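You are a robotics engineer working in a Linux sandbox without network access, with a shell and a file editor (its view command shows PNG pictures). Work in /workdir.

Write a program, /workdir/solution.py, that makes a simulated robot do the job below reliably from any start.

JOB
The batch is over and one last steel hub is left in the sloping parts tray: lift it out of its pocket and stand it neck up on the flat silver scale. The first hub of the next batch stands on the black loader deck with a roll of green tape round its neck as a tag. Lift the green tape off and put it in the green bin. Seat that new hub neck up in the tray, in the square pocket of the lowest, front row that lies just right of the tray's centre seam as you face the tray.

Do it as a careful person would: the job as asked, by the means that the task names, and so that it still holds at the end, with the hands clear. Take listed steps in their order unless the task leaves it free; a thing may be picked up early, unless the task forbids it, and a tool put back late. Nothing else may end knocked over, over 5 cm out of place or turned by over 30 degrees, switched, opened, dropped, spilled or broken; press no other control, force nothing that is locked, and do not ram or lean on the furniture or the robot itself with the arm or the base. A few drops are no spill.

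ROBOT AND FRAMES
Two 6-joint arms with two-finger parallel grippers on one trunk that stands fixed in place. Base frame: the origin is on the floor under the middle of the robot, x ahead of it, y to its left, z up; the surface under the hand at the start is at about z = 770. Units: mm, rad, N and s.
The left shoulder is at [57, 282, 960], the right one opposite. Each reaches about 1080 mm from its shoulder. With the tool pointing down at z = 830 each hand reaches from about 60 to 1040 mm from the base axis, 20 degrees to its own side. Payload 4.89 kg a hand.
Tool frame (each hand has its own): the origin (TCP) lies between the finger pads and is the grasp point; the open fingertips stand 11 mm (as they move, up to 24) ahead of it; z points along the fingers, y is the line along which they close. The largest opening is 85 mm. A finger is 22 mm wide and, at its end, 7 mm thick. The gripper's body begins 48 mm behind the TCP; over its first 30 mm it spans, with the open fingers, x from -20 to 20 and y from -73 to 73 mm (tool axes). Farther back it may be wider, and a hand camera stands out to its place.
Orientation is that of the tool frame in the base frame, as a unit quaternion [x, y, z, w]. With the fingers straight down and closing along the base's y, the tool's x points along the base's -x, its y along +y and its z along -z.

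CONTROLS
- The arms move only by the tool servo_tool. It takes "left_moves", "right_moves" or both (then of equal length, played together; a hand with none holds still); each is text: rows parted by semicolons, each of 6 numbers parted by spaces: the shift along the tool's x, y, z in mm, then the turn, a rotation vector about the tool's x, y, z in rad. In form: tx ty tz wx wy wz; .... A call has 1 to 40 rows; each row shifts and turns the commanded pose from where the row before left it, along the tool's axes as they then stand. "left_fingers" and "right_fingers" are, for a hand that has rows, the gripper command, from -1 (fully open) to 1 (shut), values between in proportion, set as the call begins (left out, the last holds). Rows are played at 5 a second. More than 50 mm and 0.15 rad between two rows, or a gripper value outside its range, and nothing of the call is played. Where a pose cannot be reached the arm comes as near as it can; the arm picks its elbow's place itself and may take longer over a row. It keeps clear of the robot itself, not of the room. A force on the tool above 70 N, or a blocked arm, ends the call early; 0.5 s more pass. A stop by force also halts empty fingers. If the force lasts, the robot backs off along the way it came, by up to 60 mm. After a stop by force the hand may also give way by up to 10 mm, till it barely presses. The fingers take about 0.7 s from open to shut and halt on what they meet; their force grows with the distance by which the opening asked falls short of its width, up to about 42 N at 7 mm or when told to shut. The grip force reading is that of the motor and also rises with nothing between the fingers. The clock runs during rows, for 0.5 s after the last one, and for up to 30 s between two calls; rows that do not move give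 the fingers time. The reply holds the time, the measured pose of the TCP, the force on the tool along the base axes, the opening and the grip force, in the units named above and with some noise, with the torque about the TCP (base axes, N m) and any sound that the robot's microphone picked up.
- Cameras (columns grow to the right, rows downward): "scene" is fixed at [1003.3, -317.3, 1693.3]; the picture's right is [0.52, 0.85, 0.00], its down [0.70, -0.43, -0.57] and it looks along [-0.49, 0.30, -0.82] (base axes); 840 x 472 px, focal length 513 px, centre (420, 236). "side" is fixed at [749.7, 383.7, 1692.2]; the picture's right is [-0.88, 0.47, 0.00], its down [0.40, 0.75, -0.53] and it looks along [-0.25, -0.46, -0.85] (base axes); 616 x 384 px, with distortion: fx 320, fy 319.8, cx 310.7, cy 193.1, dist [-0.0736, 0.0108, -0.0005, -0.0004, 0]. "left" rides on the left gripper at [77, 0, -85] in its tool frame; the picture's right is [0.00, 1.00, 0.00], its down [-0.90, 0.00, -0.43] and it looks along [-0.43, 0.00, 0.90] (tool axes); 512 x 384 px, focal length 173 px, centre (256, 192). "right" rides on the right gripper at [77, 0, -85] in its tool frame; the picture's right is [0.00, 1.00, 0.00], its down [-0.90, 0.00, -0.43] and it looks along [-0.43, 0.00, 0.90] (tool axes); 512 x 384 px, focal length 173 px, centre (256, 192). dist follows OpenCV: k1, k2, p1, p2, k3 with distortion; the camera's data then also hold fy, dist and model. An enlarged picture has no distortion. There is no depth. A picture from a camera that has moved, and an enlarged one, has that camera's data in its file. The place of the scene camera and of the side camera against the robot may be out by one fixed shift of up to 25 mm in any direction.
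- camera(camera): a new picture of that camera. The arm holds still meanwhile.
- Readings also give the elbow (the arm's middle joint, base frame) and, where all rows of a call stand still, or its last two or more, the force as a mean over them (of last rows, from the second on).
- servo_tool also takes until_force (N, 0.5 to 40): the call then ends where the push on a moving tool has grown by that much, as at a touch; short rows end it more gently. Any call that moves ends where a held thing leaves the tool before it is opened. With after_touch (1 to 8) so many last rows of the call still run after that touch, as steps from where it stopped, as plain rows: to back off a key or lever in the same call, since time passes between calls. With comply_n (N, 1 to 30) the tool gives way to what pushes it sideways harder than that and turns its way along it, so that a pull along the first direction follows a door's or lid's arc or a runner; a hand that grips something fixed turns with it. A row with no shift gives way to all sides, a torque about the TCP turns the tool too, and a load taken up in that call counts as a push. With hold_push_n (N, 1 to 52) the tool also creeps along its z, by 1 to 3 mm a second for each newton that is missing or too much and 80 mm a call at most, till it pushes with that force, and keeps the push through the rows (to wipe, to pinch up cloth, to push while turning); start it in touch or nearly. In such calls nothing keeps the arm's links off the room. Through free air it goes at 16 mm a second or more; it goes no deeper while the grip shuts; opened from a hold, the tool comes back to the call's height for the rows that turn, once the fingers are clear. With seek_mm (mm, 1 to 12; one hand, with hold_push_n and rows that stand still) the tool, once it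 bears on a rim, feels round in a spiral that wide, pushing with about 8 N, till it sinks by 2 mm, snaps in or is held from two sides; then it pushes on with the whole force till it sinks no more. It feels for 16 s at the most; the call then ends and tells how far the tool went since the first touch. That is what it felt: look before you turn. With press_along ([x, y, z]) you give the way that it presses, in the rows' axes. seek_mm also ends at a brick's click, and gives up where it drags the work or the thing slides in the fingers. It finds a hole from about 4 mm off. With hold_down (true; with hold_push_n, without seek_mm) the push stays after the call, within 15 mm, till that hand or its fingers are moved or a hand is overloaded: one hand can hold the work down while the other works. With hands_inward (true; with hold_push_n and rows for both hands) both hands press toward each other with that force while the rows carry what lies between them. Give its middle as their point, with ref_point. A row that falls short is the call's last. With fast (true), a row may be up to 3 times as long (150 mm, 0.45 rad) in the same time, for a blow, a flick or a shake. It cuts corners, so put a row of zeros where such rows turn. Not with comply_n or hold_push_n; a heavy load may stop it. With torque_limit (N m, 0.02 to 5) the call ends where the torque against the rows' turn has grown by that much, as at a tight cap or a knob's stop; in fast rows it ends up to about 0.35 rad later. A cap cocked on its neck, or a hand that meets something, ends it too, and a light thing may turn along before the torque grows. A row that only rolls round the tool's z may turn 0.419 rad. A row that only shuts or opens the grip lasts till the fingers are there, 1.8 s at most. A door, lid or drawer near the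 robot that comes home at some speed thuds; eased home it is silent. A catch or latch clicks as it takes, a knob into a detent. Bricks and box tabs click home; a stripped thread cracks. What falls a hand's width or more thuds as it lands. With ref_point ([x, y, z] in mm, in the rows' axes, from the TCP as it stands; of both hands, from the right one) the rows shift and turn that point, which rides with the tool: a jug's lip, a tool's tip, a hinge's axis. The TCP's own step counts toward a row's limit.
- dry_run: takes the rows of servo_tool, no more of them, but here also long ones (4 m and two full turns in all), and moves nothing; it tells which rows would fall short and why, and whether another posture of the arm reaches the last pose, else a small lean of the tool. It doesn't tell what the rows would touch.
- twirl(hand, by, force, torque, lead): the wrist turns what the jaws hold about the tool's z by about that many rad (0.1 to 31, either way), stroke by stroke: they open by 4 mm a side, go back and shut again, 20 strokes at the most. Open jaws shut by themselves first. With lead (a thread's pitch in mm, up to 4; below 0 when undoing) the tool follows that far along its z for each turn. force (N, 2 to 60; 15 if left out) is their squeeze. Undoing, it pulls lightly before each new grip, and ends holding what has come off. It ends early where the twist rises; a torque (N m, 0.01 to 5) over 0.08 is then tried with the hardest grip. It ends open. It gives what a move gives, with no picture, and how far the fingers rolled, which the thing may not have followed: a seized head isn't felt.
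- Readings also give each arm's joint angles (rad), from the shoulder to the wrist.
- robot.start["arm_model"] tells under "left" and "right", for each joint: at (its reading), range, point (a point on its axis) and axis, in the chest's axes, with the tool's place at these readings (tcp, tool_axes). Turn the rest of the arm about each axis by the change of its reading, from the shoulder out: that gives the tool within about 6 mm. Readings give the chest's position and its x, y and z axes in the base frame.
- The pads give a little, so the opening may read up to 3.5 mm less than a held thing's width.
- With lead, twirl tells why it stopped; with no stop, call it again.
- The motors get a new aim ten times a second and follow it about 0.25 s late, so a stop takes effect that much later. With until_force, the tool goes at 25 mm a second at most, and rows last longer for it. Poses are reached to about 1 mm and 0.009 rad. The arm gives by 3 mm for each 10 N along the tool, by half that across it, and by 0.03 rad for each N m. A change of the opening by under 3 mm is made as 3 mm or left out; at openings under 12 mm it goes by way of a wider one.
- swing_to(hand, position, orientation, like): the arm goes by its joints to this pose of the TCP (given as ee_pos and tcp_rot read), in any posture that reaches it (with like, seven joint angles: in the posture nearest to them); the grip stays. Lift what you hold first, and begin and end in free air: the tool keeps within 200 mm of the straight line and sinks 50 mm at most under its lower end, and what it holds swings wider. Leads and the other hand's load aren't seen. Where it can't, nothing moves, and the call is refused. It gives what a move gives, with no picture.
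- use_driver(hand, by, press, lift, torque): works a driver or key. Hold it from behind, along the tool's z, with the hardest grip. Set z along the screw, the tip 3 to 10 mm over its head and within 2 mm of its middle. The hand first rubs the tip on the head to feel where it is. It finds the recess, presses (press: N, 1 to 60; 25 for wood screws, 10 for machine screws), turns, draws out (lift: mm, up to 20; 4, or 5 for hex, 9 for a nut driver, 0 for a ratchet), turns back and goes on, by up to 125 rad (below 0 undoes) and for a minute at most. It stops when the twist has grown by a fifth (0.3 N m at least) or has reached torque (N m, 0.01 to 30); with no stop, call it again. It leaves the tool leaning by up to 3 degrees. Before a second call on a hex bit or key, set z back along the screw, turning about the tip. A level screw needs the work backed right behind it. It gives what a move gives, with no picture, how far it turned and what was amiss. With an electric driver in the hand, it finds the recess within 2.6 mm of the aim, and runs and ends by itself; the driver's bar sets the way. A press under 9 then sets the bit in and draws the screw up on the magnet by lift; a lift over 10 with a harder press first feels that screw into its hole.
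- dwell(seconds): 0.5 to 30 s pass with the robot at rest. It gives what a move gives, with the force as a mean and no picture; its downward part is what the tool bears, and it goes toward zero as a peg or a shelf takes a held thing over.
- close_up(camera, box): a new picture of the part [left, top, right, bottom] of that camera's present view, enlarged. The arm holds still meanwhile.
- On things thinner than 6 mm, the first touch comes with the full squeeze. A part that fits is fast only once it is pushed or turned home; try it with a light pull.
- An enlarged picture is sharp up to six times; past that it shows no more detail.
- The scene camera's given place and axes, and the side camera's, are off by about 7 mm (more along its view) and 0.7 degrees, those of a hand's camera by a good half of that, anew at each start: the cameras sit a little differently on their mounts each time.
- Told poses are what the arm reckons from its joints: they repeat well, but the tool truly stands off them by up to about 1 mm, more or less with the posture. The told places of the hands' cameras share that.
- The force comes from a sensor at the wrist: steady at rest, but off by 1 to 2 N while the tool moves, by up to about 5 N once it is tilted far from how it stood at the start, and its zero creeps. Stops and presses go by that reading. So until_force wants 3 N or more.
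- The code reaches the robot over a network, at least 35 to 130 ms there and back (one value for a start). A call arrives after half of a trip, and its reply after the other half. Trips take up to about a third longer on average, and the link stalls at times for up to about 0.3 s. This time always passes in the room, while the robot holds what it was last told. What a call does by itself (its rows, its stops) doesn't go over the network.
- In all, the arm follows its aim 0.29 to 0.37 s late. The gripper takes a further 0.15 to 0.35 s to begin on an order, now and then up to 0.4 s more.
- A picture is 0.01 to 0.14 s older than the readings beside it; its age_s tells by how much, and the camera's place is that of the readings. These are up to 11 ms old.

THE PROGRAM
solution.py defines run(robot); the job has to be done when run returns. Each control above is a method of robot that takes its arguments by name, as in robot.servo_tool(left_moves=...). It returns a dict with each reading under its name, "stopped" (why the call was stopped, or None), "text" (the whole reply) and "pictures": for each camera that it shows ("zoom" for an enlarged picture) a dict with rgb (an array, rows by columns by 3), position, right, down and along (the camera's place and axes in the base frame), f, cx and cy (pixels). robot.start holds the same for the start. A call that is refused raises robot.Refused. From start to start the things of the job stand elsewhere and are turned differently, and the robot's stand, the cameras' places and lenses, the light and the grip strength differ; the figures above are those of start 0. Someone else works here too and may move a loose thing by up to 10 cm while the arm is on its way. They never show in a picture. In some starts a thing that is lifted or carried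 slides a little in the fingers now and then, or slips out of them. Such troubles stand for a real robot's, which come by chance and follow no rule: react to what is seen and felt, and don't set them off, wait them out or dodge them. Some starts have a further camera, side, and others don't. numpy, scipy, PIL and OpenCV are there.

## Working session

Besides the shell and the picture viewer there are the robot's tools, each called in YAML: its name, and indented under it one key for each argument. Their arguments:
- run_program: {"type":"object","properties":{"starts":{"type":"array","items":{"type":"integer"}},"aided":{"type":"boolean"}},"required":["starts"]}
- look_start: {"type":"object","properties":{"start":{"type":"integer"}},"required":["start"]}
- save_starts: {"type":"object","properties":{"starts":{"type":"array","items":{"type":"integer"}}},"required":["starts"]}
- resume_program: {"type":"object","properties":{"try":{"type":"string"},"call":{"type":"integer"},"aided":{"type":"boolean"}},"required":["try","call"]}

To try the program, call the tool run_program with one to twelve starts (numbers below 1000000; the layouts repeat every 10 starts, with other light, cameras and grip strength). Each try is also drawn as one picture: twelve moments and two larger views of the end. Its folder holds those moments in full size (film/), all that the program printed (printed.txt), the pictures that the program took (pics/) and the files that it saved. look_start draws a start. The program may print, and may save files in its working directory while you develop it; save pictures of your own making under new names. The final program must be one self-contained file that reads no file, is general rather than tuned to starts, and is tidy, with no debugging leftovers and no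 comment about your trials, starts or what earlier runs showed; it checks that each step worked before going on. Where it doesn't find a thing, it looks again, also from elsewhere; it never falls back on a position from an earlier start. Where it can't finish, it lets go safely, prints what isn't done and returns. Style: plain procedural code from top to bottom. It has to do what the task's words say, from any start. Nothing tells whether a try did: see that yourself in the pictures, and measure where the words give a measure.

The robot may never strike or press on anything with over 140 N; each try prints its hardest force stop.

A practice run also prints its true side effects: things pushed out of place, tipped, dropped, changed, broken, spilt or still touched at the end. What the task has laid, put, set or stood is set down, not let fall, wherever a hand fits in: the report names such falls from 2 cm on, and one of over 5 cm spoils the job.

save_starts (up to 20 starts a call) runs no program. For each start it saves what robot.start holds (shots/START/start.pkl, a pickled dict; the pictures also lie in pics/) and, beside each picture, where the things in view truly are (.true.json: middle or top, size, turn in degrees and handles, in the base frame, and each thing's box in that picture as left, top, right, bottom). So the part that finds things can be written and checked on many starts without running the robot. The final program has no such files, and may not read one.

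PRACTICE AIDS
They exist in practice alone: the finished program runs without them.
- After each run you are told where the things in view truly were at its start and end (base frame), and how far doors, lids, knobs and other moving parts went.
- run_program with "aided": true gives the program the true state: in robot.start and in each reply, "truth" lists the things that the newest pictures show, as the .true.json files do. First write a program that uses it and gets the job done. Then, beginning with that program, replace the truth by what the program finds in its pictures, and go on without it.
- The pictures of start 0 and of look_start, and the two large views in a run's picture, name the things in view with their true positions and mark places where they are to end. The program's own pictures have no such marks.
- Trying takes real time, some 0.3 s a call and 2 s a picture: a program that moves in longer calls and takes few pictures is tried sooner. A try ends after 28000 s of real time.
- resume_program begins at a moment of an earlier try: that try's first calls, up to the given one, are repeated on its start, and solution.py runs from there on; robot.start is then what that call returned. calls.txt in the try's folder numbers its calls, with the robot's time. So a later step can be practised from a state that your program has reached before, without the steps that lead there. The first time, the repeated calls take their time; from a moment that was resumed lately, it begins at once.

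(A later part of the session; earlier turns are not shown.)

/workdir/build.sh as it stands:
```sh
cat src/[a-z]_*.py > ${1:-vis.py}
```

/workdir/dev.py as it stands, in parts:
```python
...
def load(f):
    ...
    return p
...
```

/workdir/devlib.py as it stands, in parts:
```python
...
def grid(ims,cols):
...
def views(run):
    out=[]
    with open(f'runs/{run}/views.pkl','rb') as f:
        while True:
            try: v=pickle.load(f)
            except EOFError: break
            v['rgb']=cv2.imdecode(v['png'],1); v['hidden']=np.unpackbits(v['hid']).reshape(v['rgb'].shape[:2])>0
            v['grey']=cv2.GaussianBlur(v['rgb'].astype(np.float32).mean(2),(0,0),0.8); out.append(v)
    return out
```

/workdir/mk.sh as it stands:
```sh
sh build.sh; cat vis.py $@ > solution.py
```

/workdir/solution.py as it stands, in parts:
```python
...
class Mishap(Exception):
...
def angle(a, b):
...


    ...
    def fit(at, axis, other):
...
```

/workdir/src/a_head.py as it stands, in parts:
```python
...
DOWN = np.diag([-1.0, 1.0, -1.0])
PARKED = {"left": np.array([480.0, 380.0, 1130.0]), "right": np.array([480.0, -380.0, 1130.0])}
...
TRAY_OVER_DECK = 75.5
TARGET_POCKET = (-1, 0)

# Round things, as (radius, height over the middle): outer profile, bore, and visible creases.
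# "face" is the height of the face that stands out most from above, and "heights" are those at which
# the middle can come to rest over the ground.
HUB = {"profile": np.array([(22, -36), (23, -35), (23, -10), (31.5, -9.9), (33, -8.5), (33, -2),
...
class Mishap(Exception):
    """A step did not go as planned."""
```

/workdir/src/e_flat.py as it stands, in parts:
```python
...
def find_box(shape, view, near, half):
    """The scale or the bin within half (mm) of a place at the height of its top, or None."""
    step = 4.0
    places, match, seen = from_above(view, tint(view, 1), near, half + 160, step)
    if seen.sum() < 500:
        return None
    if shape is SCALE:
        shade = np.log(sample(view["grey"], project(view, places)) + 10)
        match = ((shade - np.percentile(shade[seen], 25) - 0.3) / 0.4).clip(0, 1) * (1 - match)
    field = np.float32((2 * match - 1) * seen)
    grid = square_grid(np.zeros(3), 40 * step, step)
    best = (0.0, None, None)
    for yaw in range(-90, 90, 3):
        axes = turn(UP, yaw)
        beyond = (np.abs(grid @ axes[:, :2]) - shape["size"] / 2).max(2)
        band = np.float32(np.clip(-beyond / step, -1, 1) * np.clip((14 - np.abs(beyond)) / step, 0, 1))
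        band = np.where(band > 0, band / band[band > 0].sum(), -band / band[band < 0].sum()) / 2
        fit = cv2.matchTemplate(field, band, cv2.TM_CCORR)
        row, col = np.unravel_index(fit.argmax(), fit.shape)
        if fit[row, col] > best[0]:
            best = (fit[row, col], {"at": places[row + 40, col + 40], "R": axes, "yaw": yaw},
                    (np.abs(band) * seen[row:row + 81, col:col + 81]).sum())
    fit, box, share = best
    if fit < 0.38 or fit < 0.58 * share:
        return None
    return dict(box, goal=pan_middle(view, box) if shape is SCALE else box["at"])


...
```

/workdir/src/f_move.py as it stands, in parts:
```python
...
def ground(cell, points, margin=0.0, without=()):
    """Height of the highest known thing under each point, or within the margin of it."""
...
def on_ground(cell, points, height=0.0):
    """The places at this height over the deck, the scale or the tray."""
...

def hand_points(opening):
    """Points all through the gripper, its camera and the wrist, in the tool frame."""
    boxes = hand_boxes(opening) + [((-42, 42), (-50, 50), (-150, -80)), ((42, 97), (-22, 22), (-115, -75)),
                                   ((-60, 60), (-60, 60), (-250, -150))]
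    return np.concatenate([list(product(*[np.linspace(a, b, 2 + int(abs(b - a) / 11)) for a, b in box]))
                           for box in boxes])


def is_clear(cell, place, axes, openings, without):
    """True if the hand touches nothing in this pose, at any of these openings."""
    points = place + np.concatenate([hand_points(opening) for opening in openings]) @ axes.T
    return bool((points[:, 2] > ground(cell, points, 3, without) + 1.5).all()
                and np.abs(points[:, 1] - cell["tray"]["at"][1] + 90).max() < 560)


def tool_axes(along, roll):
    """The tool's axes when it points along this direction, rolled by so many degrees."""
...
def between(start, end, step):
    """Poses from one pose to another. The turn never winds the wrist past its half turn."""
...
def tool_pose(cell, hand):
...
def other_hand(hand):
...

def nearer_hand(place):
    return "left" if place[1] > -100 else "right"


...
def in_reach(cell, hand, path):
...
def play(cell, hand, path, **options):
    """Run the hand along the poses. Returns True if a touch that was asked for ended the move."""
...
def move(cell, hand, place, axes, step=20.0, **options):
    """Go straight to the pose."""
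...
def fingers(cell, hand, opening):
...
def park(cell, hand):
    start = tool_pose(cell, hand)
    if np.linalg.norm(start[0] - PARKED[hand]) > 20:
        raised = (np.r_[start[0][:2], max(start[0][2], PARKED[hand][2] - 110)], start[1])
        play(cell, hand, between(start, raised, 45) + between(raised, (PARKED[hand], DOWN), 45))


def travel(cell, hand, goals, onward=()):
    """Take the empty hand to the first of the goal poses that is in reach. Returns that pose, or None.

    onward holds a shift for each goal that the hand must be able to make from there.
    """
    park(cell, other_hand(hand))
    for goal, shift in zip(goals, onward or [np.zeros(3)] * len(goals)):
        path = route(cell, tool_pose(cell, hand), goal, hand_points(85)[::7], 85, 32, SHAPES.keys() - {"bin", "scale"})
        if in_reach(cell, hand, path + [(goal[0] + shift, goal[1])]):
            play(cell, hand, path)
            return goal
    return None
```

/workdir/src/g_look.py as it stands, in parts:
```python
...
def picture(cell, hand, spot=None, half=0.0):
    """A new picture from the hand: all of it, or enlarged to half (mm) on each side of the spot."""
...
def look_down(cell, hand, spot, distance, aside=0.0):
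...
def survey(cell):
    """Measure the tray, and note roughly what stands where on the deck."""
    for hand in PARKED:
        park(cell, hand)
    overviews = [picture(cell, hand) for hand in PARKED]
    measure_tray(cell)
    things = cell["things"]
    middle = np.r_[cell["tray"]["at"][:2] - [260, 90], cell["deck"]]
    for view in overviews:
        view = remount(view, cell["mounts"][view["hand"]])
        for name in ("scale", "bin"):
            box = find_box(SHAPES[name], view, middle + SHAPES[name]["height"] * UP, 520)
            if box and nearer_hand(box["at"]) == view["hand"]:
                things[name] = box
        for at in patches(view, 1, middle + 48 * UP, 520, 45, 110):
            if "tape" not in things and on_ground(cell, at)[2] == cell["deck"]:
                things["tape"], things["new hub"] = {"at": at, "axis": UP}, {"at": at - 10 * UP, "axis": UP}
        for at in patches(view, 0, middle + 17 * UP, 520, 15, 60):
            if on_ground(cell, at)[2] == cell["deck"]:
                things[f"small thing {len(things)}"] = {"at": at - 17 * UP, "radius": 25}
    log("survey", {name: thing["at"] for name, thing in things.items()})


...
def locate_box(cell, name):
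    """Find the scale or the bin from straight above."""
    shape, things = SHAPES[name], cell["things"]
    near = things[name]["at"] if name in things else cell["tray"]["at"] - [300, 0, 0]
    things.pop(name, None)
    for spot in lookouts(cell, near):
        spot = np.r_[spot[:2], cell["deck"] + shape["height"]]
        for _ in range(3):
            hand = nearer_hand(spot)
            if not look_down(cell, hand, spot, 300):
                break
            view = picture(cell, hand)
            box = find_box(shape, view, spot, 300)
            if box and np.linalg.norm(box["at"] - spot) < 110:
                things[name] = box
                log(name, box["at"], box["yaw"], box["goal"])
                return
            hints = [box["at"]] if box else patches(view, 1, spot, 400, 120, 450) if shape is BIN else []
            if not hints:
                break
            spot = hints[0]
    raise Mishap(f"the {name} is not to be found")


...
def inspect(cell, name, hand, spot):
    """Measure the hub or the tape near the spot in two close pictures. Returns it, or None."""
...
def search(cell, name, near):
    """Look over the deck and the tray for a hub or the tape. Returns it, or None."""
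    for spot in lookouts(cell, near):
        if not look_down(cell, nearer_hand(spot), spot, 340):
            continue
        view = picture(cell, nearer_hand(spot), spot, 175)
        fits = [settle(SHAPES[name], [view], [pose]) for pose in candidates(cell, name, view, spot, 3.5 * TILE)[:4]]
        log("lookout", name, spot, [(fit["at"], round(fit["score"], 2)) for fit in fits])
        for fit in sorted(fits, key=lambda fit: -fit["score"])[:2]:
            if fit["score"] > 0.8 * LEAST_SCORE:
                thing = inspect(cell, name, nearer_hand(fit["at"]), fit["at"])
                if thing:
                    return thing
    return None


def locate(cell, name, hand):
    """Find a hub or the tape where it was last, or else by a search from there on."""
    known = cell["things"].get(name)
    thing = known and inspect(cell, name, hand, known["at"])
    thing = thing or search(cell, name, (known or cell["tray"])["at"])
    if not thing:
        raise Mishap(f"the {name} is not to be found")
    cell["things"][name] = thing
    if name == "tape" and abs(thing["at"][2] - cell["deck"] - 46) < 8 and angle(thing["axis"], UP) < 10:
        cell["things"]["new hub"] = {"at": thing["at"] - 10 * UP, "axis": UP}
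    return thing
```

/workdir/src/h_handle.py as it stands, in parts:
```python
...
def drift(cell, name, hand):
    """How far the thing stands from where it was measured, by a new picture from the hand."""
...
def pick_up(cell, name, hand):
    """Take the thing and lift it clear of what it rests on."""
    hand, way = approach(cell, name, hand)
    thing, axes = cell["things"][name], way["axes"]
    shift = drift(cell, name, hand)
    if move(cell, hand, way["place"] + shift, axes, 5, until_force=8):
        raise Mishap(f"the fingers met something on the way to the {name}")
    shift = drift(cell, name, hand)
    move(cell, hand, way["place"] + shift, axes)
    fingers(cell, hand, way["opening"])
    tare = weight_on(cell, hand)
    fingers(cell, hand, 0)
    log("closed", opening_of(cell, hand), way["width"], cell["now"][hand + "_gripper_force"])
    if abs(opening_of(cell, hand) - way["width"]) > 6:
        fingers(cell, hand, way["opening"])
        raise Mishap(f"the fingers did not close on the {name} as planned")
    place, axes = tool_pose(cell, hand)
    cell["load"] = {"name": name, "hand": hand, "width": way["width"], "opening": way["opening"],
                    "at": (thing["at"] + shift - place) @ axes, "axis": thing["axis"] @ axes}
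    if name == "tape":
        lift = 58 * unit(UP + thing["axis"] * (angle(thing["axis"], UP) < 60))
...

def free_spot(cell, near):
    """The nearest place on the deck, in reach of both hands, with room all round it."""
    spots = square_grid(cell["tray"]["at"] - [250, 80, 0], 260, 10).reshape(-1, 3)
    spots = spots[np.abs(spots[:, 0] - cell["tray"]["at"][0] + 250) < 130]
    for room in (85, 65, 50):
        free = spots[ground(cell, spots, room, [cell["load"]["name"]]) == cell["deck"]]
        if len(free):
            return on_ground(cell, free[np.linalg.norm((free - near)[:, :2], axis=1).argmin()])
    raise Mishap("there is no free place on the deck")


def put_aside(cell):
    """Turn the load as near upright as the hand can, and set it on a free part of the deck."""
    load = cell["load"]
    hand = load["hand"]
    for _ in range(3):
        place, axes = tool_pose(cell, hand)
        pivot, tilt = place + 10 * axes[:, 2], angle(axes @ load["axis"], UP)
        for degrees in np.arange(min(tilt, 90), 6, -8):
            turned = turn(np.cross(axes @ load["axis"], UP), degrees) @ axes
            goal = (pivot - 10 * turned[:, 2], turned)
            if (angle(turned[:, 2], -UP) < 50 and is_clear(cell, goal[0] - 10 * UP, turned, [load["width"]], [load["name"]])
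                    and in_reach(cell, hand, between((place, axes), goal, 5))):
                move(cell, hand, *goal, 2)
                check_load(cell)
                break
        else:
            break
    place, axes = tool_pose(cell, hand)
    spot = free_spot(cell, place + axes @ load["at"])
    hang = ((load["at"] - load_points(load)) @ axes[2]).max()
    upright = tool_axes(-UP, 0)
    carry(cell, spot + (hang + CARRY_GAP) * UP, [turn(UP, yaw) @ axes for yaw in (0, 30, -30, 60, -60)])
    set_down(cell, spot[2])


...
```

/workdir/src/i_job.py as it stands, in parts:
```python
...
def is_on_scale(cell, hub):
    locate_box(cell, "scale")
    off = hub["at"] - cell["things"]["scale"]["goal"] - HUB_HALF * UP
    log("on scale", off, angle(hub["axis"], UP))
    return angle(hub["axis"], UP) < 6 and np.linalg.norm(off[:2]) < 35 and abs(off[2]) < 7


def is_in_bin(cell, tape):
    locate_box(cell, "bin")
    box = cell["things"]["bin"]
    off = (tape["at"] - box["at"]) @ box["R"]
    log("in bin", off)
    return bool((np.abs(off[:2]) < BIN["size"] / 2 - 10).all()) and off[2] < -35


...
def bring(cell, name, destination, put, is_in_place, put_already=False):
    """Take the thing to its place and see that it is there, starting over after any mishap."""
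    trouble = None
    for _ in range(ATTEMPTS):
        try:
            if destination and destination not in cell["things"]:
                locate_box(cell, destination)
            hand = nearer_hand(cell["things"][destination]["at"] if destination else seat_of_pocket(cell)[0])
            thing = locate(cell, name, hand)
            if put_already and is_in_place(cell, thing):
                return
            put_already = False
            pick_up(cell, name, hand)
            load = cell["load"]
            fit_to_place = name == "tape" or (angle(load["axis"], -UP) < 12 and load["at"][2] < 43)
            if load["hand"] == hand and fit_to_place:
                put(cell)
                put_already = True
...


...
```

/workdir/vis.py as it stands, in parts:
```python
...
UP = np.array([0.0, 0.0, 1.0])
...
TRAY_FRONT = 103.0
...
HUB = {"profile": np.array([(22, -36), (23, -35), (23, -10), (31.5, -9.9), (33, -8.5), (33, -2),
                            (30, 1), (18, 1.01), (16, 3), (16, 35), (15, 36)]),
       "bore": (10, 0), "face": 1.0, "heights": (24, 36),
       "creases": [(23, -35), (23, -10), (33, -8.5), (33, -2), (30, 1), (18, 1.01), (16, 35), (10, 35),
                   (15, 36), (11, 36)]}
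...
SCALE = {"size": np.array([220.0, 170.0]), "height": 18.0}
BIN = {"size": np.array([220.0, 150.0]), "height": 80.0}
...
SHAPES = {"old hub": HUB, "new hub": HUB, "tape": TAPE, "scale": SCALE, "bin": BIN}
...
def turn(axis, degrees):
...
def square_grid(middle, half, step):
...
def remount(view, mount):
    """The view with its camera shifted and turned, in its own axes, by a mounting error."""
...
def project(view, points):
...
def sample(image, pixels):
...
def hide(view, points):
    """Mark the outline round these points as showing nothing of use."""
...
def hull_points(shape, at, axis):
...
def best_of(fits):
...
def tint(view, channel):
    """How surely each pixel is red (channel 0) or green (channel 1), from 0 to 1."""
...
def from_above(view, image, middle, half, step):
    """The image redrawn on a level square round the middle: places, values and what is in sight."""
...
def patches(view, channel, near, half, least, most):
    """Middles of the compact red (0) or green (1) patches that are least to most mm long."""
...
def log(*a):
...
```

```bash
cd /workdir && python - <<'E'
def sub(f,a,b,n=1):
    s=open(f).read()
    assert s.count(a)>=1,(f,a)
    open(f,'w').write(s.replace(a,b))
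sub('src/e_flat.py','''    return dict(box, goal=''','''    return dict(box, score=fit, share=share, goal=''')
E
sh build.sh; cat > t11.py <<'E'
from devlib import *
import glob
for run in sorted(os.path.basename(os.path.dirname(p)) for p in glob.glob('runs/0[01][089]*/views.pkl')):
    V=views(run); c=V[-1]['cell']
    middle = np.r_[c["tray"]["at"][:2] - [260, 90], c["deck"]]
    out=[]
    for v in V[:2]:
        for n in ('scale','bin'):
            b=find_box(SHAPES[n],v,middle+SHAPES[n]['height']*UP,520)
            out.append('%s %s %s'%(v['hand'][0],n,b and (b['at'][:2].round(),round(b['score'],2),round(float(b['share']),2))))
    for v in V[8:]:
        if v['half']==0 and v['cell']['things']:
            for n in ('scale','bin'):
                if n in c['things'] and np.linalg.norm((v['tool'][0]-c['things'][n]['at'])[:2])<90:
                    b=find_box(SHAPES[n],v,c['things'][n]['at'],160)
                    out.append('| %s %s'%(n,b and (round(b['score'],2),round(float(b['share']),2))))
    print(run,' '.join(out).replace('array','').replace('np.float32',''))
E
python t11.py; grep -B6 -A3 MISHAP runs/010_start28/log.txt | cut -c1-150 | head -30
```

```text
008_start16 l scale (([511., 180.]), (0.89), 1.0) l bin None r scale (([503., 180.]), (0.44), 0.72) r bin (([ 635., -376.]), (0.6), 1.0) | bin ((0.85), 1.0) | bin ((0.74), 0.77) | bin ((0.86), 1.0)
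008_start21 l scale (([458., 180.]), (0.96), 1.0) l bin None r scale (([458., 176.]), (0.45), 0.63) r bin (([ 426., -372.]), (0.85), 1.0) | bin ((0.72), 0.79) | bin ((0.86), 1.0)
008_start24 l scale (([508., 176.]), (0.83), 1.0) l bin None r scale (([512., 180.]), (0.48), 0.74) r bin (([ 472., -384.]), (0.73), 1.0) | bin ((0.71), 0.8) | bin ((0.87), 1.0)
009_start13 l scale (([512., 184.]), (0.85), 1.0) l bin None r scale (([512., 168.]), (0.49), 0.77) r bin (([ 504., -292.]), (0.7), 1.0) | bin ((0.88), 1.0)
009_start14 l scale (([512., 183.]), (0.91), 1.0) l bin None r scale (([508., 187.]), (0.41), 0.68) r bin (([ 472., -381.]), (0.66), 1.0) | bin ((0.85), 1.0)
009_start24 l scale (([508., 176.]), (0.83), 1.0) l bin None r scale (([512., 180.]), (0.49), 0.73) r bin (([ 472., -384.]), (0.73), 1.0) | bin ((0.87), 1.0)
010_start24 l scale (([507., 176.]), (0.85), 1.0) l bin None r scale (([511., 176.]), (0.47), 0.74) r bin (([ 471., -384.]), (0.77), 1.0) | bin ((0.76), 0.79) | bin ((0.87), 1.0)
010_start25 l scale (([512., 180.]), (0.84), 1.0) l bin (([ 556., -160.]), (0.39), 0.59) r scale (([524., 172.]), (0.46), 0.77) r bin (([ 580., -260.]), (0.65), 0.97) | bin ((0.72), 0.79) | bin ((0.83), 1.0)
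010_start26 l scale (([511., 184.]), (0.88), 1.0) l bin None r scale (([503., 180.]), (0.46), 0.73) r bin None
010_start27 l scale (([557., 179.]), (0.95), 1.0) l bin None r scale (([ 305., -413.]), (0.47), 0.69) r bin (([ 657., -257.]), (0.5), 0.79) | bin ((0.62), 0.78) | bin ((0.74), 0.82) | bin ((0.84), 1.0)
010_start28 l scale (([561., 179.]), (0.75), 1.0) l bin None r scale (([ 313., -409.]), (0.46), 0.71) r bin (([ 513., -237.]), (0.69), 0.99)
010_start29 l scale (([511., 225.]), (0.84), 1.0) l bin (([523., -99.]), (0.5), 0.79) r scale (([ 279., -371.]), (0.43), 0.63) r bin (([ 487., -167.]), (0.6), 1.0)
151 set down 18.224886245443486 17.399999999999977
173 inspect old hub right {'at': ([695.41, 270.25, 804.8 ]), 'axis': ([-0.  ,  0.01,  1.  ]), 'score': 0.5200772526816189}
173 borne out [0.67 0.69]
173 ways 7
187 drift old hub [-4.64  1.04  0.  ] 0.1318936319875207
187 borne out [0.14]
187 MISHAP the old hub is no longer where it was
209 inspect old hub right {'at': ([719.09, 345.75, 804.53]), 'axis': ([-0.  ,  0.01,  1.  ]), 'score': 0.5471724265191772}
209 borne out [0.69 0.61]
209 ways 7
```

```bash
cd /workdir && cat > t11.py <<'E'
from devlib import *
import glob
ims=[]
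for run in sorted(os.path.basename(os.path.dirname(p)) for p in glob.glob('runs/0[01][08]*/views.pkl')):
    V=views(run); out=[]
    sc=[v['cell']['things']['scale'] for v in V if 'scale' in v['cell']['things']][0]
    for v in V[8:]:
        if v['half']==0 and np.linalg.norm((v['tool'][0]-sc['at'])[:2])<90:
            L=v['cell']['load']
            if L: th=v['cell']['things'][L['name']]; hide(v,hull_points(HUB,th['at'],th['axis']))
            b=find_box(SCALE,v,sc['at'],160)
            out.append('| %s %s'%('hover' if L else 'look',b and (round(b['score'],2),round(float(b['share']),2))))
            if run=='010_start25': ims.append(v['rgb'])
    print(run,' '.join(out).replace('array','').replace('np.float32',''))
V=views('010_start27'); c=V[-1]['cell']
print(c['tray']['at'])
T=[]
for v in V[:2]:
    pl=square_grid(np.r_[c['tray']['at'][:2]-[200,90],c['deck']],700,2.5)
    px=project(v,pl); im=np.stack([sample(v['rgb'][...,k],px) for k in range(3)],-1)
    T.append(np.ascontiguousarray(im[::-1,::-1]))
for im in T:
    for k in range(0,561,40): im[k,::4]=(255,255,0); im[::4,k]=(255,255,0)
cv2.imwrite('v/a.png',grid(T,2)); cv2.imwrite('v/b.png',grid(ims,3))
E
python t11.py
```

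```text
008_start16 | hover ((0.67), 0.76) | hover ((0.66), 0.76) | look ((0.92), 1.0) | look ((0.86), 1.0) | look ((0.93), 1.0)
008_start21 | hover ((0.59), 0.77) | look ((0.92), 1.0) | look ((0.92), 1.0)
008_start24 | hover ((0.68), 0.76) | hover ((0.65), 0.76) | look ((0.94), 1.0) | look ((0.94), 1.0)
010_start24 | hover ((0.67), 0.75) | hover ((0.66), 0.74) | look ((0.95), 1.0) | look ((0.95), 1.0)
010_start25 | hover ((0.68), 0.76) | hover ((0.67), 0.75) | look ((0.93), 1.0) | look ((0.93), 1.0)
010_start26 
010_start27 | hover ((0.67), 0.74) | hover ((0.69), 0.75) | look ((0.93), 1.0) | look ((0.93), 1.0)
010_start28 
010_start29 
[885.17 109.27 847.57]
```

View /workdir/v/a.png

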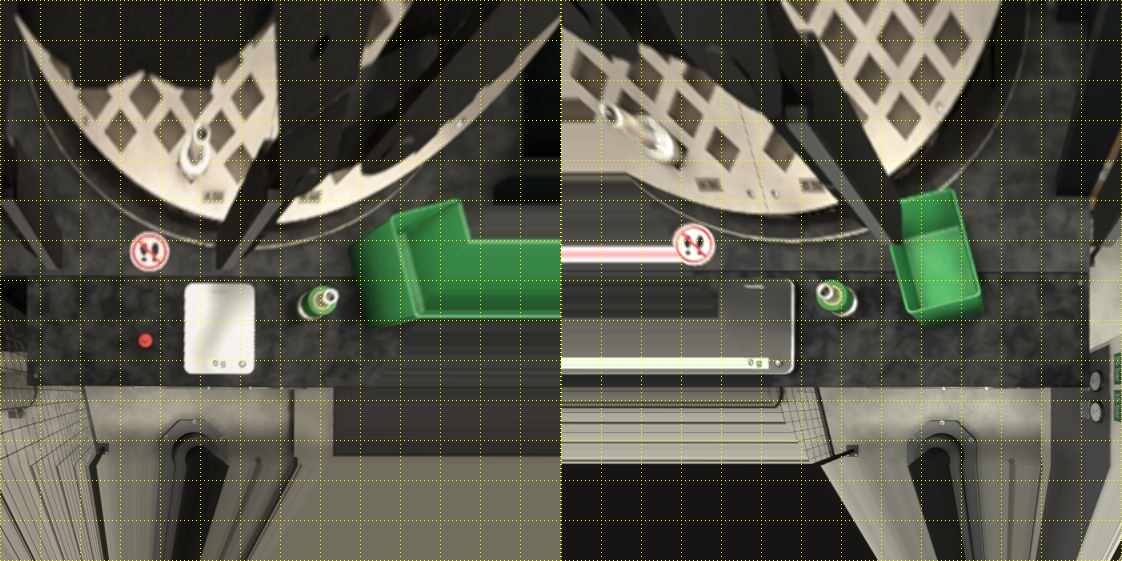

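```bash
cd /workdir && cat > ed.py <<'E'
def sub(f,a,b):
    f='src/'+f
    s=open(f).read()
    assert s.count(a)==1,(f,a,s.count(a))
    open(f,'w').write(s.replace(a,b))
E
python - <<'E'
from ed import sub
sub('e_flat.py','score=fit, share=share, ','score=fit, ')
sub('a_head.py','''TARGET_POCKET = (-1, 0)
''','''TARGET_POCKET = (-1, 0)

# The deck's near right and far left corners, from the tray's origin.
DECK = np.array([[-465.0, -710.0], [600.0, 540.0]])
''')
sub('f_move.py','''def hand_points(opening):''','''def on_deck(cell, points, margin):
    """Which points lie over the deck, at least the margin in from its edges."""
    offset = (points - cell["tray"]["at"])[..., :2]
    return ((offset > DECK[0] + margin) & (offset < DECK[1] - margin)).all(-1)


def hand_points(opening):''')
sub('f_move.py','''    return bool((points[:, 2] > ground(cell, points, 3, without) + 1.5).all()
                and np.abs(points[:, 1] - cell["tray"]["at"][1] + 90).max() < 560)''',
'''    aside = points[:, 1] - cell["tray"]["at"][1]
    over_ground = points[:, 2] > ground(cell, points, 3, without) + 1.5
    return bool((over_ground & (aside > DECK[0, 1] + 60) & (aside < DECK[1, 1] - 30)).all())''')
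sub('f_move.py','''def nearer_hand(place):
    return "left" if place[1] > -100 else "right"
''','''def serves(hand, place, beyond=100):
    """True if the place is on the hand's own side, or at most so far beyond the robot's middle."""
    return np.sign(PARKED[hand][1]) * place[..., 1] > -beyond


def hand_for(place, hand="left"):
    return hand if serves(hand, place) else other_hand(hand)
''')
sub('f_move.py','''    start = tool_pose(cell, hand)
    if np.linalg.norm(start[0] - PARKED[hand]) > 20:
        raised = (np.r_[start[0][:2], max(start[0][2], PARKED[hand][2] - 110)], start[1])
        play(cell, hand, between(start, raised, 45) + between(raised, (PARKED[hand], DOWN), 45))
''','''    """Lift the empty hand, straight up at first as far as it can, and take it out of the way."""
    start, end = tool_pose(cell, hand), (PARKED[hand], DOWN)
    if np.linalg.norm(start[0] - end[0]) < 20:
        return
    for share in (1, 0.6, 0.3, 0):
        raised = (start[0] + share * max(end[0][2] - 110 - start[0][2], 0) * UP, start[1])
        path = between(start, raised, 45) + between(raised, end, 45)
        if in_reach(cell, hand, path):
            play(cell, hand, path)
            break
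    if np.linalg.norm(tool_pose(cell, hand)[0] - end[0]) > 20:
        raise Mishap(f"the {hand} hand cannot get out of the way")
''')
sub('f_move.py','''        if in_reach(cell, hand, path + [(goal[0] + shift, goal[1])]):''','''        if serves(hand, goal[0], 200) and in_reach(cell, hand, path + [(goal[0] + shift, goal[1])]):''')
sub('g_look.py','''            if box and nearer_hand(box["at"]) == view["hand"]:''','''            if box and on_deck(cell, box["at"], 50) and box["score"] > things.get(name, {"score": 0})["score"]:''')
sub('g_look.py','''            hand = nearer_hand(spot)
''','''            hand = hand_for(spot)
''')
sub('g_look.py','''            if box and np.linalg.norm(box["at"] - spot) < 110:''','''            if box and box["score"] > 0.6 and np.linalg.norm(box["at"] - spot) < 110:''')
sub('g_look.py','''            if not hints:
''','''            if not hints or not on_deck(cell, hints[0], 20):
''')
sub('g_look.py','''        if not look_down(cell, nearer_hand(spot), spot, 340):
            continue
        view = picture(cell, nearer_hand(spot), spot, 175)''','''        if not look_down(cell, hand_for(spot), spot, 340):
            continue
        view = picture(cell, hand_for(spot), spot, 175)''')
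sub('g_look.py','''inspect(cell, name, nearer_hand(fit["at"]), fit["at"])''','''inspect(cell, name, hand_for(fit["at"]), fit["at"])''')
sub('g_look.py','''inspect(cell, name, hand, known["at"])''','''inspect(cell, name, hand_for(known["at"], hand), known["at"])''')
sub('h_handle.py','''    for way, taker in product(ways[:8], (hand, other_hand(hand))) if angle(thing["axis"], UP) > 25 else \\
            [(way, taker) for taker in (hand, other_hand(hand)) for way in ways[:8]]:
''','''    takers = [taker for taker in (hand, other_hand(hand)) if serves(taker, thing["at"])]
    for taker, way in product(takers, ways[:10]):
''')
sub('h_handle.py','''def free_spot(cell, near):
    """The nearest place on the deck, in reach of both hands, with room all round it."""
    spots = square_grid(cell["tray"]["at"] - [250, 80, 0], 260, 10).reshape(-1, 3)
    spots = spots[np.abs(spots[:, 0] - cell["tray"]["at"][0] + 250) < 130]
''','''def free_spot(cell, near, hands):
    """The nearest place on the deck that these hands serve, with room all round it."""
    spots = square_grid(cell["tray"]["at"] - [465, 85, 0], 500, 10).reshape(-1, 3)
    spots = spots[on_deck(cell, spots, 90) & serves(hands[0], spots, 80) & serves(hands[1], spots, 80)]
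''')
sub('h_handle.py','''def put_aside(cell):
    """Turn the load as near upright as the hand can, and set it on a free part of the deck."""''','''def put_aside(cell, next_hand):
    """Turn the load as near upright as the hand can, and set it on the deck for the next hand to take."""''')
sub('h_handle.py','''place + axes @ load["at"])
    hang =''','''place + axes @ load["at"], (hand, next_hand))
    hang =''')
sub('h_handle.py','''    upright = tool_axes(-UP, 0)
''','')
sub('i_job.py','''    put_aside(cell)
    raise''','''    put_aside(cell, hand)
    raise''')
sub('i_job.py','''                put_aside(cell)
        except''','''                put_aside(cell, hand)
        except''')
sub('i_job.py','''    locate_box(cell, "scale")
''','')
sub('i_job.py','''    locate_box(cell, "bin")
''','')
sub('i_job.py','''            if destination and destination not in cell["things"]:''','''            if destination:''')
sub('i_job.py','nearer_hand(','hand_for(')
E
grep -n nearer_hand src/*; sh build.sh; sh build.sh solution.py
```

```text
(no output)
```

run_program:
  starts: [26,28,29,30,31,32]

```text
start 26: the program ran to its end; ended at 238 s after 157 calls; force stops 0; side effects: none; picture: runs/012_start26/film.png
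truly, at the start (base frame, mm): steel hub middle [827.0, 266.0, 866.0], turned -180.0 degrees; parts scale pan top [528.0, 180.0, 788.0], turned -90.0 degrees; insulating tape middle [560.0, -30.0, 816.0], turned -90.0 degrees; green parts bin middle [638.0, -375.0, 810.0], turned -22.0 degrees; steel hub middle [560.0, -30.0, 806.0], turned -90.0 degrees; middle front tray pocket top [839.0, 54.0, 832.0], turned -46.0 degrees; red bore plug middle [480.0, 360.0, 787.0], turned -90.0 degrees; parts scale middle [510.0, 180.0, 779.0], turned -90.0 degrees; parts scale tare button middle [424.0, 125.0, 789.0], slid to -0.0 (shut 0.0, open 2.0)
truly, at the end (base frame, mm): steel hub middle [526.0, 181.0, 824.0], turned 180.0 degrees; parts scale pan top [528.0, 180.0, 788.0], turned -90.0 degrees; insulating tape middle [636.0, -377.0, 783.0], turned -111.0 degrees; green parts bin middle [638.0, -375.0, 810.0], turned -22.0 degrees; steel hub middle [830.0, 55.0, 867.0], turned -90.0 degrees; middle front tray pocket top [839.0, 54.0, 832.0], turned -46.0 degrees; red bore plug middle [480.0, 360.0, 787.0], turned -90.0 degrees; parts scale middle [510.0, 180.0, 779.0], turned -90.0 degrees; parts scale tare button middle [424.0, 125.0, 789.0], slid to -0.0 (shut 0.0, open 2.0)
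truly, parts that move: parts scale tare button slides from 0 (shut) to 2 (open) mm: -0 at the start, -0 to -0 on the way, -0 at the end
The job is done.

start 28: the program ran to its end; ended at 245 s after 157 calls; force stops 0; side effects: none; picture: runs/012_start28/film.png
truly, at the start (base frame, mm): steel hub middle [877.0, 266.0, 866.0], turned -180.0 degrees; parts scale pan top [578.0, 180.0, 788.0], turned -90.0 degrees; insulating tape middle [610.0, -30.0, 816.0], turned -90.0 degrees; green parts bin middle [509.0, -242.0, 810.0], turned -98.0 degrees; steel hub middle [610.0, -30.0, 806.0], turned -90.0 degrees; middle front tray pocket top [889.0, 54.0, 832.0], turned -46.0 degrees; parts scale middle [560.0, 180.0, 779.0], turned -90.0 degrees; red bore plug middle [530.0, 360.0, 787.0], turned -90.0 degrees; parts scale tare button middle [474.0, 125.0, 789.0], slid to -0.0 (shut 0.0, open 2.0)
truly, at the end (base frame, mm): steel hub middle [579.0, 181.0, 824.0], turned 180.0 degrees; parts scale pan top [578.0, 180.0, 788.0], turned -90.0 degrees; insulating tape middle [509.0, -239.0, 783.0], turned -10.0 degrees; green parts bin middle [509.0, -242.0, 810.0], turned -98.0 degrees; steel hub middle [880.0, 54.0, 867.0], turned -90.0 degrees; middle front tray pocket top [889.0, 54.0, 832.0], turned -46.0 degrees; red bore plug middle [530.0, 360.0, 787.0], turned -90.0 degrees; parts scale middle [560.0, 180.0, 779.0], turned -90.0 degrees; parts scale tare button middle [474.0, 125.0, 789.0], slid to -0.0 (shut 0.0, open 2.0)
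truly, parts that move: parts scale tare button slides from 0 (shut) to 2 (open) mm: -0 at the start, -0 to -0 on the way, -0 at the end
The job is done.

start 29: the program ran to its end; ended at 346 s after 204 calls; force stops 0; side effects: none; picture: runs/012_start29/film.png
truly, at the start (base frame, mm): steel hub middle [827.0, 316.0, 866.0], turned -180.0 degrees; parts scale pan top [528.0, 230.0, 788.0], turned -90.0 degrees; insulating tape middle [560.0, 20.0, 816.0], turned -90.0 degrees; green parts bin middle [491.0, -162.0, 810.0], turned -44.0 degrees; steel hub middle [560.0, 20.0, 806.0], turned -90.0 degrees; middle front tray pocket top [839.0, 104.0, 832.0], turned -46.0 degrees; parts scale middle [510.0, 230.0, 779.0], turned -90.0 degrees; parts scale tare button middle [424.0, 175.0, 789.0], slid to -0.0 (shut 0.0, open 2.0); red bore plug middle [480.0, 410.0, 787.0], turned -90.0 degrees
truly, at the end (base frame, mm): steel hub middle [530.0, 230.0, 824.0], turned -180.0 degrees; parts scale pan top [528.0, 230.0, 788.0], turned -90.0 degrees; insulating tape middle [492.0, -162.0, 783.0], turned -135.0 degrees; green parts bin middle [491.0, -162.0, 810.0], turned -44.0 degrees; steel hub middle [830.0, 104.0, 867.0], turned -91.0 degrees; middle front tray pocket top [839.0, 104.0, 832.0], turned -46.0 degrees; red bore plug middle [480.0, 410.0, 787.0], turned -90.0 degrees; parts scale middle [510.0, 230.0, 779.0], turned -90.0 degrees; parts scale tare button middle [424.0, 175.0, 789.0], slid to -0.0 (shut 0.0, open 2.0)
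truly, parts that move: parts scale tare button slides from 0 (shut) to 2 (open) mm: -0 at the start, -0 to -0 on the way, -0 at the end
The job is done.

start 30: the program ran to its end; ended at 228 s after 157 calls; force stops 0; side effects: none; picture: runs/012_start30/film.png
truly, at the start (base frame, mm): steel hub middle [777.0, 266.0, 866.0], turned 180.0 degrees; parts scale pan top [478.0, 180.0, 788.0], turned -90.0 degrees; insulating tape middle [510.0, -30.0, 816.0], turned -90.0 degrees; green parts bin middle [572.0, -376.0, 810.0], turned -178.0 degrees; steel hub middle [510.0, -30.0, 806.0], turned -90.0 degrees; middle front tray pocket top [789.0, 54.0, 832.0], turned -46.0 degrees; parts scale middle [460.0, 180.0, 779.0], turned -90.0 degrees; red bore plug middle [430.0, 360.0, 787.0], turned -90.0 degrees; parts scale tare button middle [374.0, 125.0, 789.0], slid to -0.0 (shut 0.0, open 2.0)
truly, at the end (base frame, mm): steel hub middle [480.0, 179.0, 824.0], turned -180.0 degrees; parts scale pan top [478.0, 180.0, 788.0], turned -90.0 degrees; insulating tape middle [576.0, -377.0, 783.0], turned -86.0 degrees; green parts bin middle [572.0, -376.0, 810.0], turned -178.0 degrees; steel hub middle [779.0, 54.0, 867.0], turned -90.0 degrees; middle front tray pocket top [789.0, 54.0, 832.0], turned -46.0 degrees; red bore plug middle [430.0, 360.0, 787.0], turned -90.0 degrees; parts scale middle [460.0, 180.0, 779.0], turned -90.0 degrees; parts scale tare button middle [374.0, 125.0, 789.0], slid to -0.0 (shut 0.0, open 2.0)
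truly, parts that move: parts scale tare button slides from 0 (shut) to 2 (open) mm: -0 at the start, -0 to -0 on the way, -0 at the end
The job is done.

start 31: the program ran to its end; ended at 227 s after 157 calls; force stops 0; side effects: none; picture: runs/012_start31/film.png
truly, at the start (base frame, mm): steel hub middle [777.0, 266.0, 866.0], turned 180.0 degrees; parts scale pan top [478.0, 180.0, 788.0], turned -90.0 degrees; insulating tape middle [510.0, -30.0, 816.0], turned -90.0 degrees; green parts bin middle [422.0, -373.0, 810.0], turned -90.0 degrees; steel hub middle [510.0, -30.0, 806.0], turned -90.0 degrees; middle front tray pocket top [789.0, 54.0, 832.0], turned -46.0 degrees; red bore plug middle [430.0, 360.0, 787.0], turned -90.0 degrees; parts scale middle [460.0, 180.0, 779.0], turned -90.0 degrees; parts scale tare button middle [374.0, 125.0, 789.0], slid to -0.0 (shut 0.0, open 2.0)
truly, at the end (base frame, mm): steel hub middle [475.0, 181.0, 824.0], turned 180.0 degrees; parts scale pan top [478.0, 180.0, 788.0], turned -90.0 degrees; insulating tape middle [424.0, -372.0, 783.0], turned 180.0 degrees; green parts bin middle [422.0, -373.0, 810.0], turned -90.0 degrees; steel hub middle [780.0, 54.0, 867.0], turned -90.0 degrees; middle front tray pocket top [789.0, 54.0, 832.0], turned -46.0 degrees; red bore plug middle [430.0, 360.0, 787.0], turned -90.0 degrees; parts scale middle [460.0, 180.0, 779.0], turned -90.0 degrees; parts scale tare button middle [374.0, 125.0, 789.0], slid to -0.0 (shut 0.0, open 2.0)
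truly, parts that move: parts scale tare button slides from 0 (shut) to 2 (open) mm: -0 at the start, -0 to -0 on the way, -0 at the end
The job is done.

start 32: the program ran to its end; ended at 241 s after 157 calls; force stops 0; side effects: none; picture: runs/012_start32/film.png
truly, at the start (base frame, mm): steel hub middle [777.0, 266.0, 866.0], turned 180.0 degrees; parts scale pan top [478.0, 180.0, 788.0], turned -90.0 degrees; insulating tape middle [510.0, -30.0, 816.0], turned -90.0 degrees; green parts bin middle [549.0, -437.0, 810.0], turned 179.0 degrees; steel hub middle [510.0, -30.0, 806.0], turned -90.0 degrees; middle front tray pocket top [789.0, 54.0, 832.0], turned -46.0 degrees; parts scale middle [460.0, 180.0, 779.0], turned -90.0 degrees; red bore plug middle [430.0, 360.0, 787.0], turned -90.0 degrees; parts scale tare button middle [374.0, 125.0, 789.0], slid to -0.0 (shut 0.0, open 2.0)
truly, at the end (base frame, mm): steel hub middle [480.0, 179.0, 824.0], turned -180.0 degrees; parts scale pan top [478.0, 180.0, 788.0], turned -90.0 degrees; insulating tape middle [548.0, -435.0, 783.0], turned -91.0 degrees; green parts bin middle [549.0, -437.0, 810.0], turned 179.0 degrees; steel hub middle [780.0, 54.0, 867.0], turned -90.0 degrees; middle front tray pocket top [789.0, 54.0, 832.0], turned -46.0 degrees; red bore plug middle [430.0, 360.0, 787.0], turned -90.0 degrees; parts scale middle [460.0, 180.0, 779.0], turned -90.0 degrees; parts scale tare button middle [374.0, 125.0, 789.0], slid to -0.0 (shut 0.0, open 2.0)
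truly, parts that move: parts scale tare button slides from 0 (shut) to 2 (open) mm: -0 at the start, -0 to -0 on the way, -0 at the end
The job is done.
```

```bash
cd /workdir; sed -n '22,50p' runs/012_start29/log.txt | cut -c1-200; grep -h -E "seated|pocket|^.. tray" runs/012*/log.txt | cut -c1-70
```

```text
103 bin [ 490.35 -163.01  851.24] 45 [ 490.35 -163.01  851.24]
109 lookout tape [834.35 158.99 846.74] []
118 lookout tape [884.35 158.99 860.05] []
127 lookout tape [674.35 158.99 771.24] []
137 lookout tape [1054.35    8.99  905.41] []
147 lookout tape [1054.35  308.99  905.2 ] []
162 lookout tape [ 884.35 -111.01  860.24] []
177 lookout tape [884.35 428.99 859.86] []
191 lookout tape [ 674.35 -111.01  771.24] []
203 lookout tape [674.35 428.99 771.24] []
212 lookout tape [464.35 158.99 789.24] [(([559.03,  18.52, 818.27]), 0.56), (([559.03,  18.52, 818.28]), 0.56), (([574.02,   3.83, 799.77]), 0.25), (([568.1 ,  11.26, 812.1 ]), 0.26)]
226 inspect tape left {'at': ([559.44,  19.  , 817.58]), 'axis': ([-0.02,  0.  ,  1.  ]), 'score': 0.5659429321125025}
226 borne out [0.63 0.6 ]
226 ways 25
237 drift tape [-0.24 -0.2   0.  ] 0.6326017622254655
237 borne out [0.63]
241 drift tape [-0.07 -0.05  0.  ] 0.5236037943566387
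241 borne out [0.53]
246 closed 61.9 62 43.9
250 weight 1.0699999999999998
250 load [ 0.34 -1.05 12.31] [-0.02 -0.   -1.  ] 0.73 3 was [-0.24 -0.5  12.84]
254 hover bin (([ 490.35, -163.01,  851.24]), 45)
261 set down 25.556494342975157 24.90000000000009
269 bin [ 490.35 -163.01  851.24] 45 [ 490.35 -163.01  851.24]
276 inspect tape right {'at': ([ 490.99, -163.63,  784.93]), 'axis': ([-0.02,  0.  ,  1.  ]), 'score': 0.5614974774230975}
276 borne out [0.58 0.62]
276 in bin [  0.02  -0.89 -66.31]
287 inspect new hub left {'at': ([559.1 ,  18.87, 807.64]), 'axis': ([0., 0., 1.]), 'score': 0.6206782114810845}
287 borne out [0.61 0.63]
30 tray [835.09 110.47 844.68] 0.14105760788569086 {'left': ([-3.9 , -
208 pocket 19.988199563259084 [-1.0, 0.5, -4.1]
221 seated [ 0.2   1.16 -0.18] 0.03832217096250552
33 tray [885.46 109.12 845.62] 0.22567293666854538 {'left': ([ 1.42, -
212 pocket 19.647265831692454 [-0.9, 0.2, -3.5]
226 seated [ 0.06  0.26 -0.22] 0.11147663594334384
29 tray [834.35 158.99 846.74] 0.18040926877603283 {'left': ([2.27, 0.
317 pocket 19.009407192638122 [-0.2, -0.1, -5.8]
329 seated [ 0.52  0.39 -0.41] 0.09988833307574067
29 tray [785.29 109.72 847.96] 0.0903875054620733 {'left': ([ 0.27,  1
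198 pocket 20.13690443673209 [-1.6, -0.7, -4.3]
211 seated [-0.16  0.62 -0.17] 0.029921689926077955
29 tray [784.58 109.53 845.54] 0.1313827818197001 {'left': ([-0.82, -1
196 pocket 19.40892427807748 [0.2, -0.3, -5.2]
210 seated [0.05 0.54 0.01] 0.034228158108244075
32 tray [785.33 109.53 846.83] 0.0641057687138285 {'left': ([-0.27, -1
209 pocket 19.345234779591582 [-0.6, 0.3, -5.4]
223 seated [0.42 0.41 0.04] 0.02622009152840273
```

```bash
cd /workdir && sed -n 2p runs/012_start29/log.txt; cat > t11.py <<'E'
from devlib import *
V=views('012_start29'); c=V[-1]['cell']
middle = np.r_[c["tray"]["at"][:2] - [260, 90], c["deck"]]
T=[]
for v in V[:2]:
    print(patches(v,1,middle+48*UP,520,10,500))
    pl,st,seen=from_above(v,tint(v,1),middle+48*UP,520,3.0)
    T.append(np.uint8(np.dstack([st>0.9,st,seen])*255)[::-1,::-1])
cv2.imwrite('v/a.png',grid(T,2))
E
python t11.py
```

```text
29 survey {'scale': ([510.35, 228.99, 789.24]), 'bin': ([ 490.35, -167.01,  851.24]), 'small thing 2': ([479.19, 408.95, 771.24])}
[array([ 523.23, -124.56,  819.24])]
[array([ 494.04, -142.81,  819.24]), array([ 398.22, -250.01,  819.24])]
```

View /workdir/v/a.png

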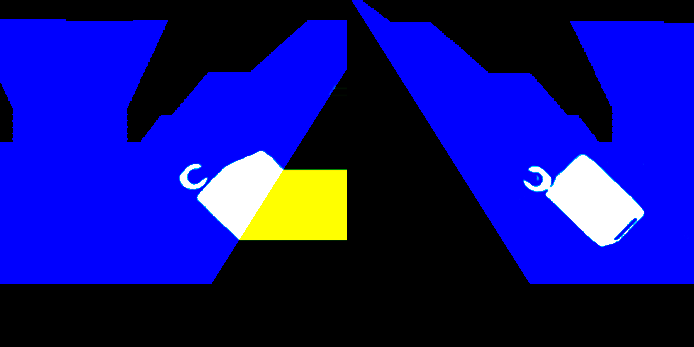

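```bash
cd /workdir && python - <<'E'
from ed import sub
sub('g_look.py','''    for view in overviews:
        view = remount(view, cell["mounts"][view["hand"]])
        for name in ("scale", "bin"):
            box = find_box(SHAPES[name], view, middle + SHAPES[name]["height"] * UP, 520)
            if box and on_deck(cell, box["at"], 50) and box["score"] > things.get(name, {"score": 0})["score"]:
                things[name] = box
        for at in patches(view, 1, middle + 48 * UP, 520, 45, 110):
''','''    overviews = [remount(view, cell["mounts"][view["hand"]]) for view in overviews]
    for name in ("scale", "bin"):
        boxes = [find_box(SHAPES[name], view, middle + SHAPES[name]["height"] * UP, 520) for view in overviews]
        boxes = [box for box in boxes if box and on_deck(cell, box["at"], 50)]
        if boxes:
            things[name] = best_of(boxes)
    for view in overviews:
        if "bin" in things:
            corners = np.array(list(product((-1, 1), (-1, 1), (-1, 0)))) * [*BIN["size"] / 2 + 8, BIN["height"]]
            hide(view, things["bin"]["at"] + corners @ things["bin"]["R"].T)
        for at in patches(view, 1, middle + 48 * UP, 520, 45, 110):
''')
sub('g_look.py','''    thing = thing or search(cell, name, (known or cell["tray"])["at"])
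''','''    likely = cell["tray"]["at"] if name == "old hub" else deck_middle(cell)
    thing = thing or search(cell, name, known["at"] if known else likely)
''')
sub('g_look.py','''    middle = np.r_[cell["tray"]["at"][:2] - [260, 90], cell["deck"]]
''','''    middle = deck_middle(cell)
''')
sub('g_look.py','''cell["tray"]["at"] - [300, 0, 0]''','''deck_middle(cell)''')
sub('f_move.py','''def hand_points(opening):''','''def deck_middle(cell):
    """The middle of the deck's open part, in front of the tray."""
    return np.r_[cell["tray"]["at"][:2] + [(DECK[0, 0] - TRAY_FRONT) / 2, DECK[:, 1].mean()], cell["deck"]]


def hand_points(opening):''')
sub('h_handle.py','''square_grid(cell["tray"]["at"] - [465, 85, 0], 500, 10)''','''square_grid(deck_middle(cell), 500, 10)''')
sub('h_handle.py','''    spots = spots[on_deck(cell, spots, 90) & serves(hands[0], spots, 80) & serves(hands[1], spots, 80)]
''','''    spots = spots[on_deck(cell, spots, 90) & (spots[:, 0] < cell["tray"]["at"][0] - TRAY_FRONT)
                  & serves(hands[0], spots, 80) & serves(hands[1], spots, 80)]
''')
sub('h_handle.py','''    if move(cell, hand, way["place"] + shift, axes, 5, until_force=8):
        raise Mishap(f"the fingers met something on the way to the {name}")
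    shift = drift(cell, name, hand)
    move(cell, hand, way["place"] + shift, axes)
''','''    if move(cell, hand, way["place"] + shift, axes, 5, until_force=8):
        short = (way["place"] - tool_pose(cell, hand)[0]) @ axes[:, 2]
        if short > 4:
            raise Mishap(f"the fingers met something on the way to the {name}")
        way["place"] = way["place"] - (short + 3) * axes[:, 2]
    shift = drift(cell, name, hand)
    move(cell, hand, way["place"] + shift, axes)
''')
E
sed -n '14,22p' runs/010_start27/log.txt | cut -c1-160
cat > tests/drop.py <<'E'


import fcntl, json
with open('/workdir/scen.txt', 'r+') as _f:
    fcntl.flock(_f, fcntl.LOCK_EX)
    _lines = _f.read().splitlines()
    _f.seek(0); _f.truncate(); _f.write('\n'.join(_lines[1:] + _lines[:1]))
SCEN = json.loads(_lines[0])
_play = play
def play(cell, hand, path, **options):
    load = cell["load"]
    if load and load["name"] in SCEN and np.linalg.norm(path[-1][0] - path[0][0]) > 100:
        f, up, tilt = SCEN.pop(load["name"])
        print('drop', load["name"], f, up, tilt)
        d = np.array([np.linalg.norm((p - path[0][0])[:2]) for p, _ in path])
        k = int(np.searchsorted(d, f * d[-1])) + 1
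        _play(cell, hand, path[:k])
        place, axes = tool_pose(cell, hand)
        if up or tilt:
            _play(cell, hand, between((place, axes), (place + up * UP, turn([1, 0, 0], tilt) @ axes), 20))
        fingers(cell, hand, 85)
        place, axes = tool_pose(cell, hand)
        log("DROPPED", load["name"], place)
        cell["things"][load["name"]]["at"] = on_ground(cell, place, SHAPES[load["name"]]["heights"][0])
        cell["load"] = None
        raise Mishap("injected")
    return _play(cell, hand, path, **options)
E
cat > scen.txt <<'E'
{"old hub":[0.15,0,0],"tape":[0.0,0,0],"new hub":[0.45,0,0]}
{"old hub":[0.3,0,0],"tape":[0.3,0,0],"new hub":[0.6,0,0]}
{"old hub":[0.42,0,0],"tape":[0.65,0,0],"new hub":[0.75,0,0]}
{"old hub":[0.68,0,0],"tape":[1.0,0,0],"new hub":[0.9,0,0]}
E
sh mk.sh tests/drop.py
```

```text
82 MISHAP the old hub slipped out of the fingers
96 inspect old hub left {'at': ([738.49, 231.67, 808.28]), 'axis': ([-0.,  0.,  1.]), 'score': 0.5392695720107467}
96 borne out [0.61 0.59]
96 ways 7
104 drift old hub [-0.01 -0.07 -0.  ] 0.6874907492238086
104 borne out [0.69]
108 drift old hub [ 0.08 -0.16 -0.  ] 0.6615094447698507
108 borne out [0.67]
113 closed 32.0 32 30.8
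```

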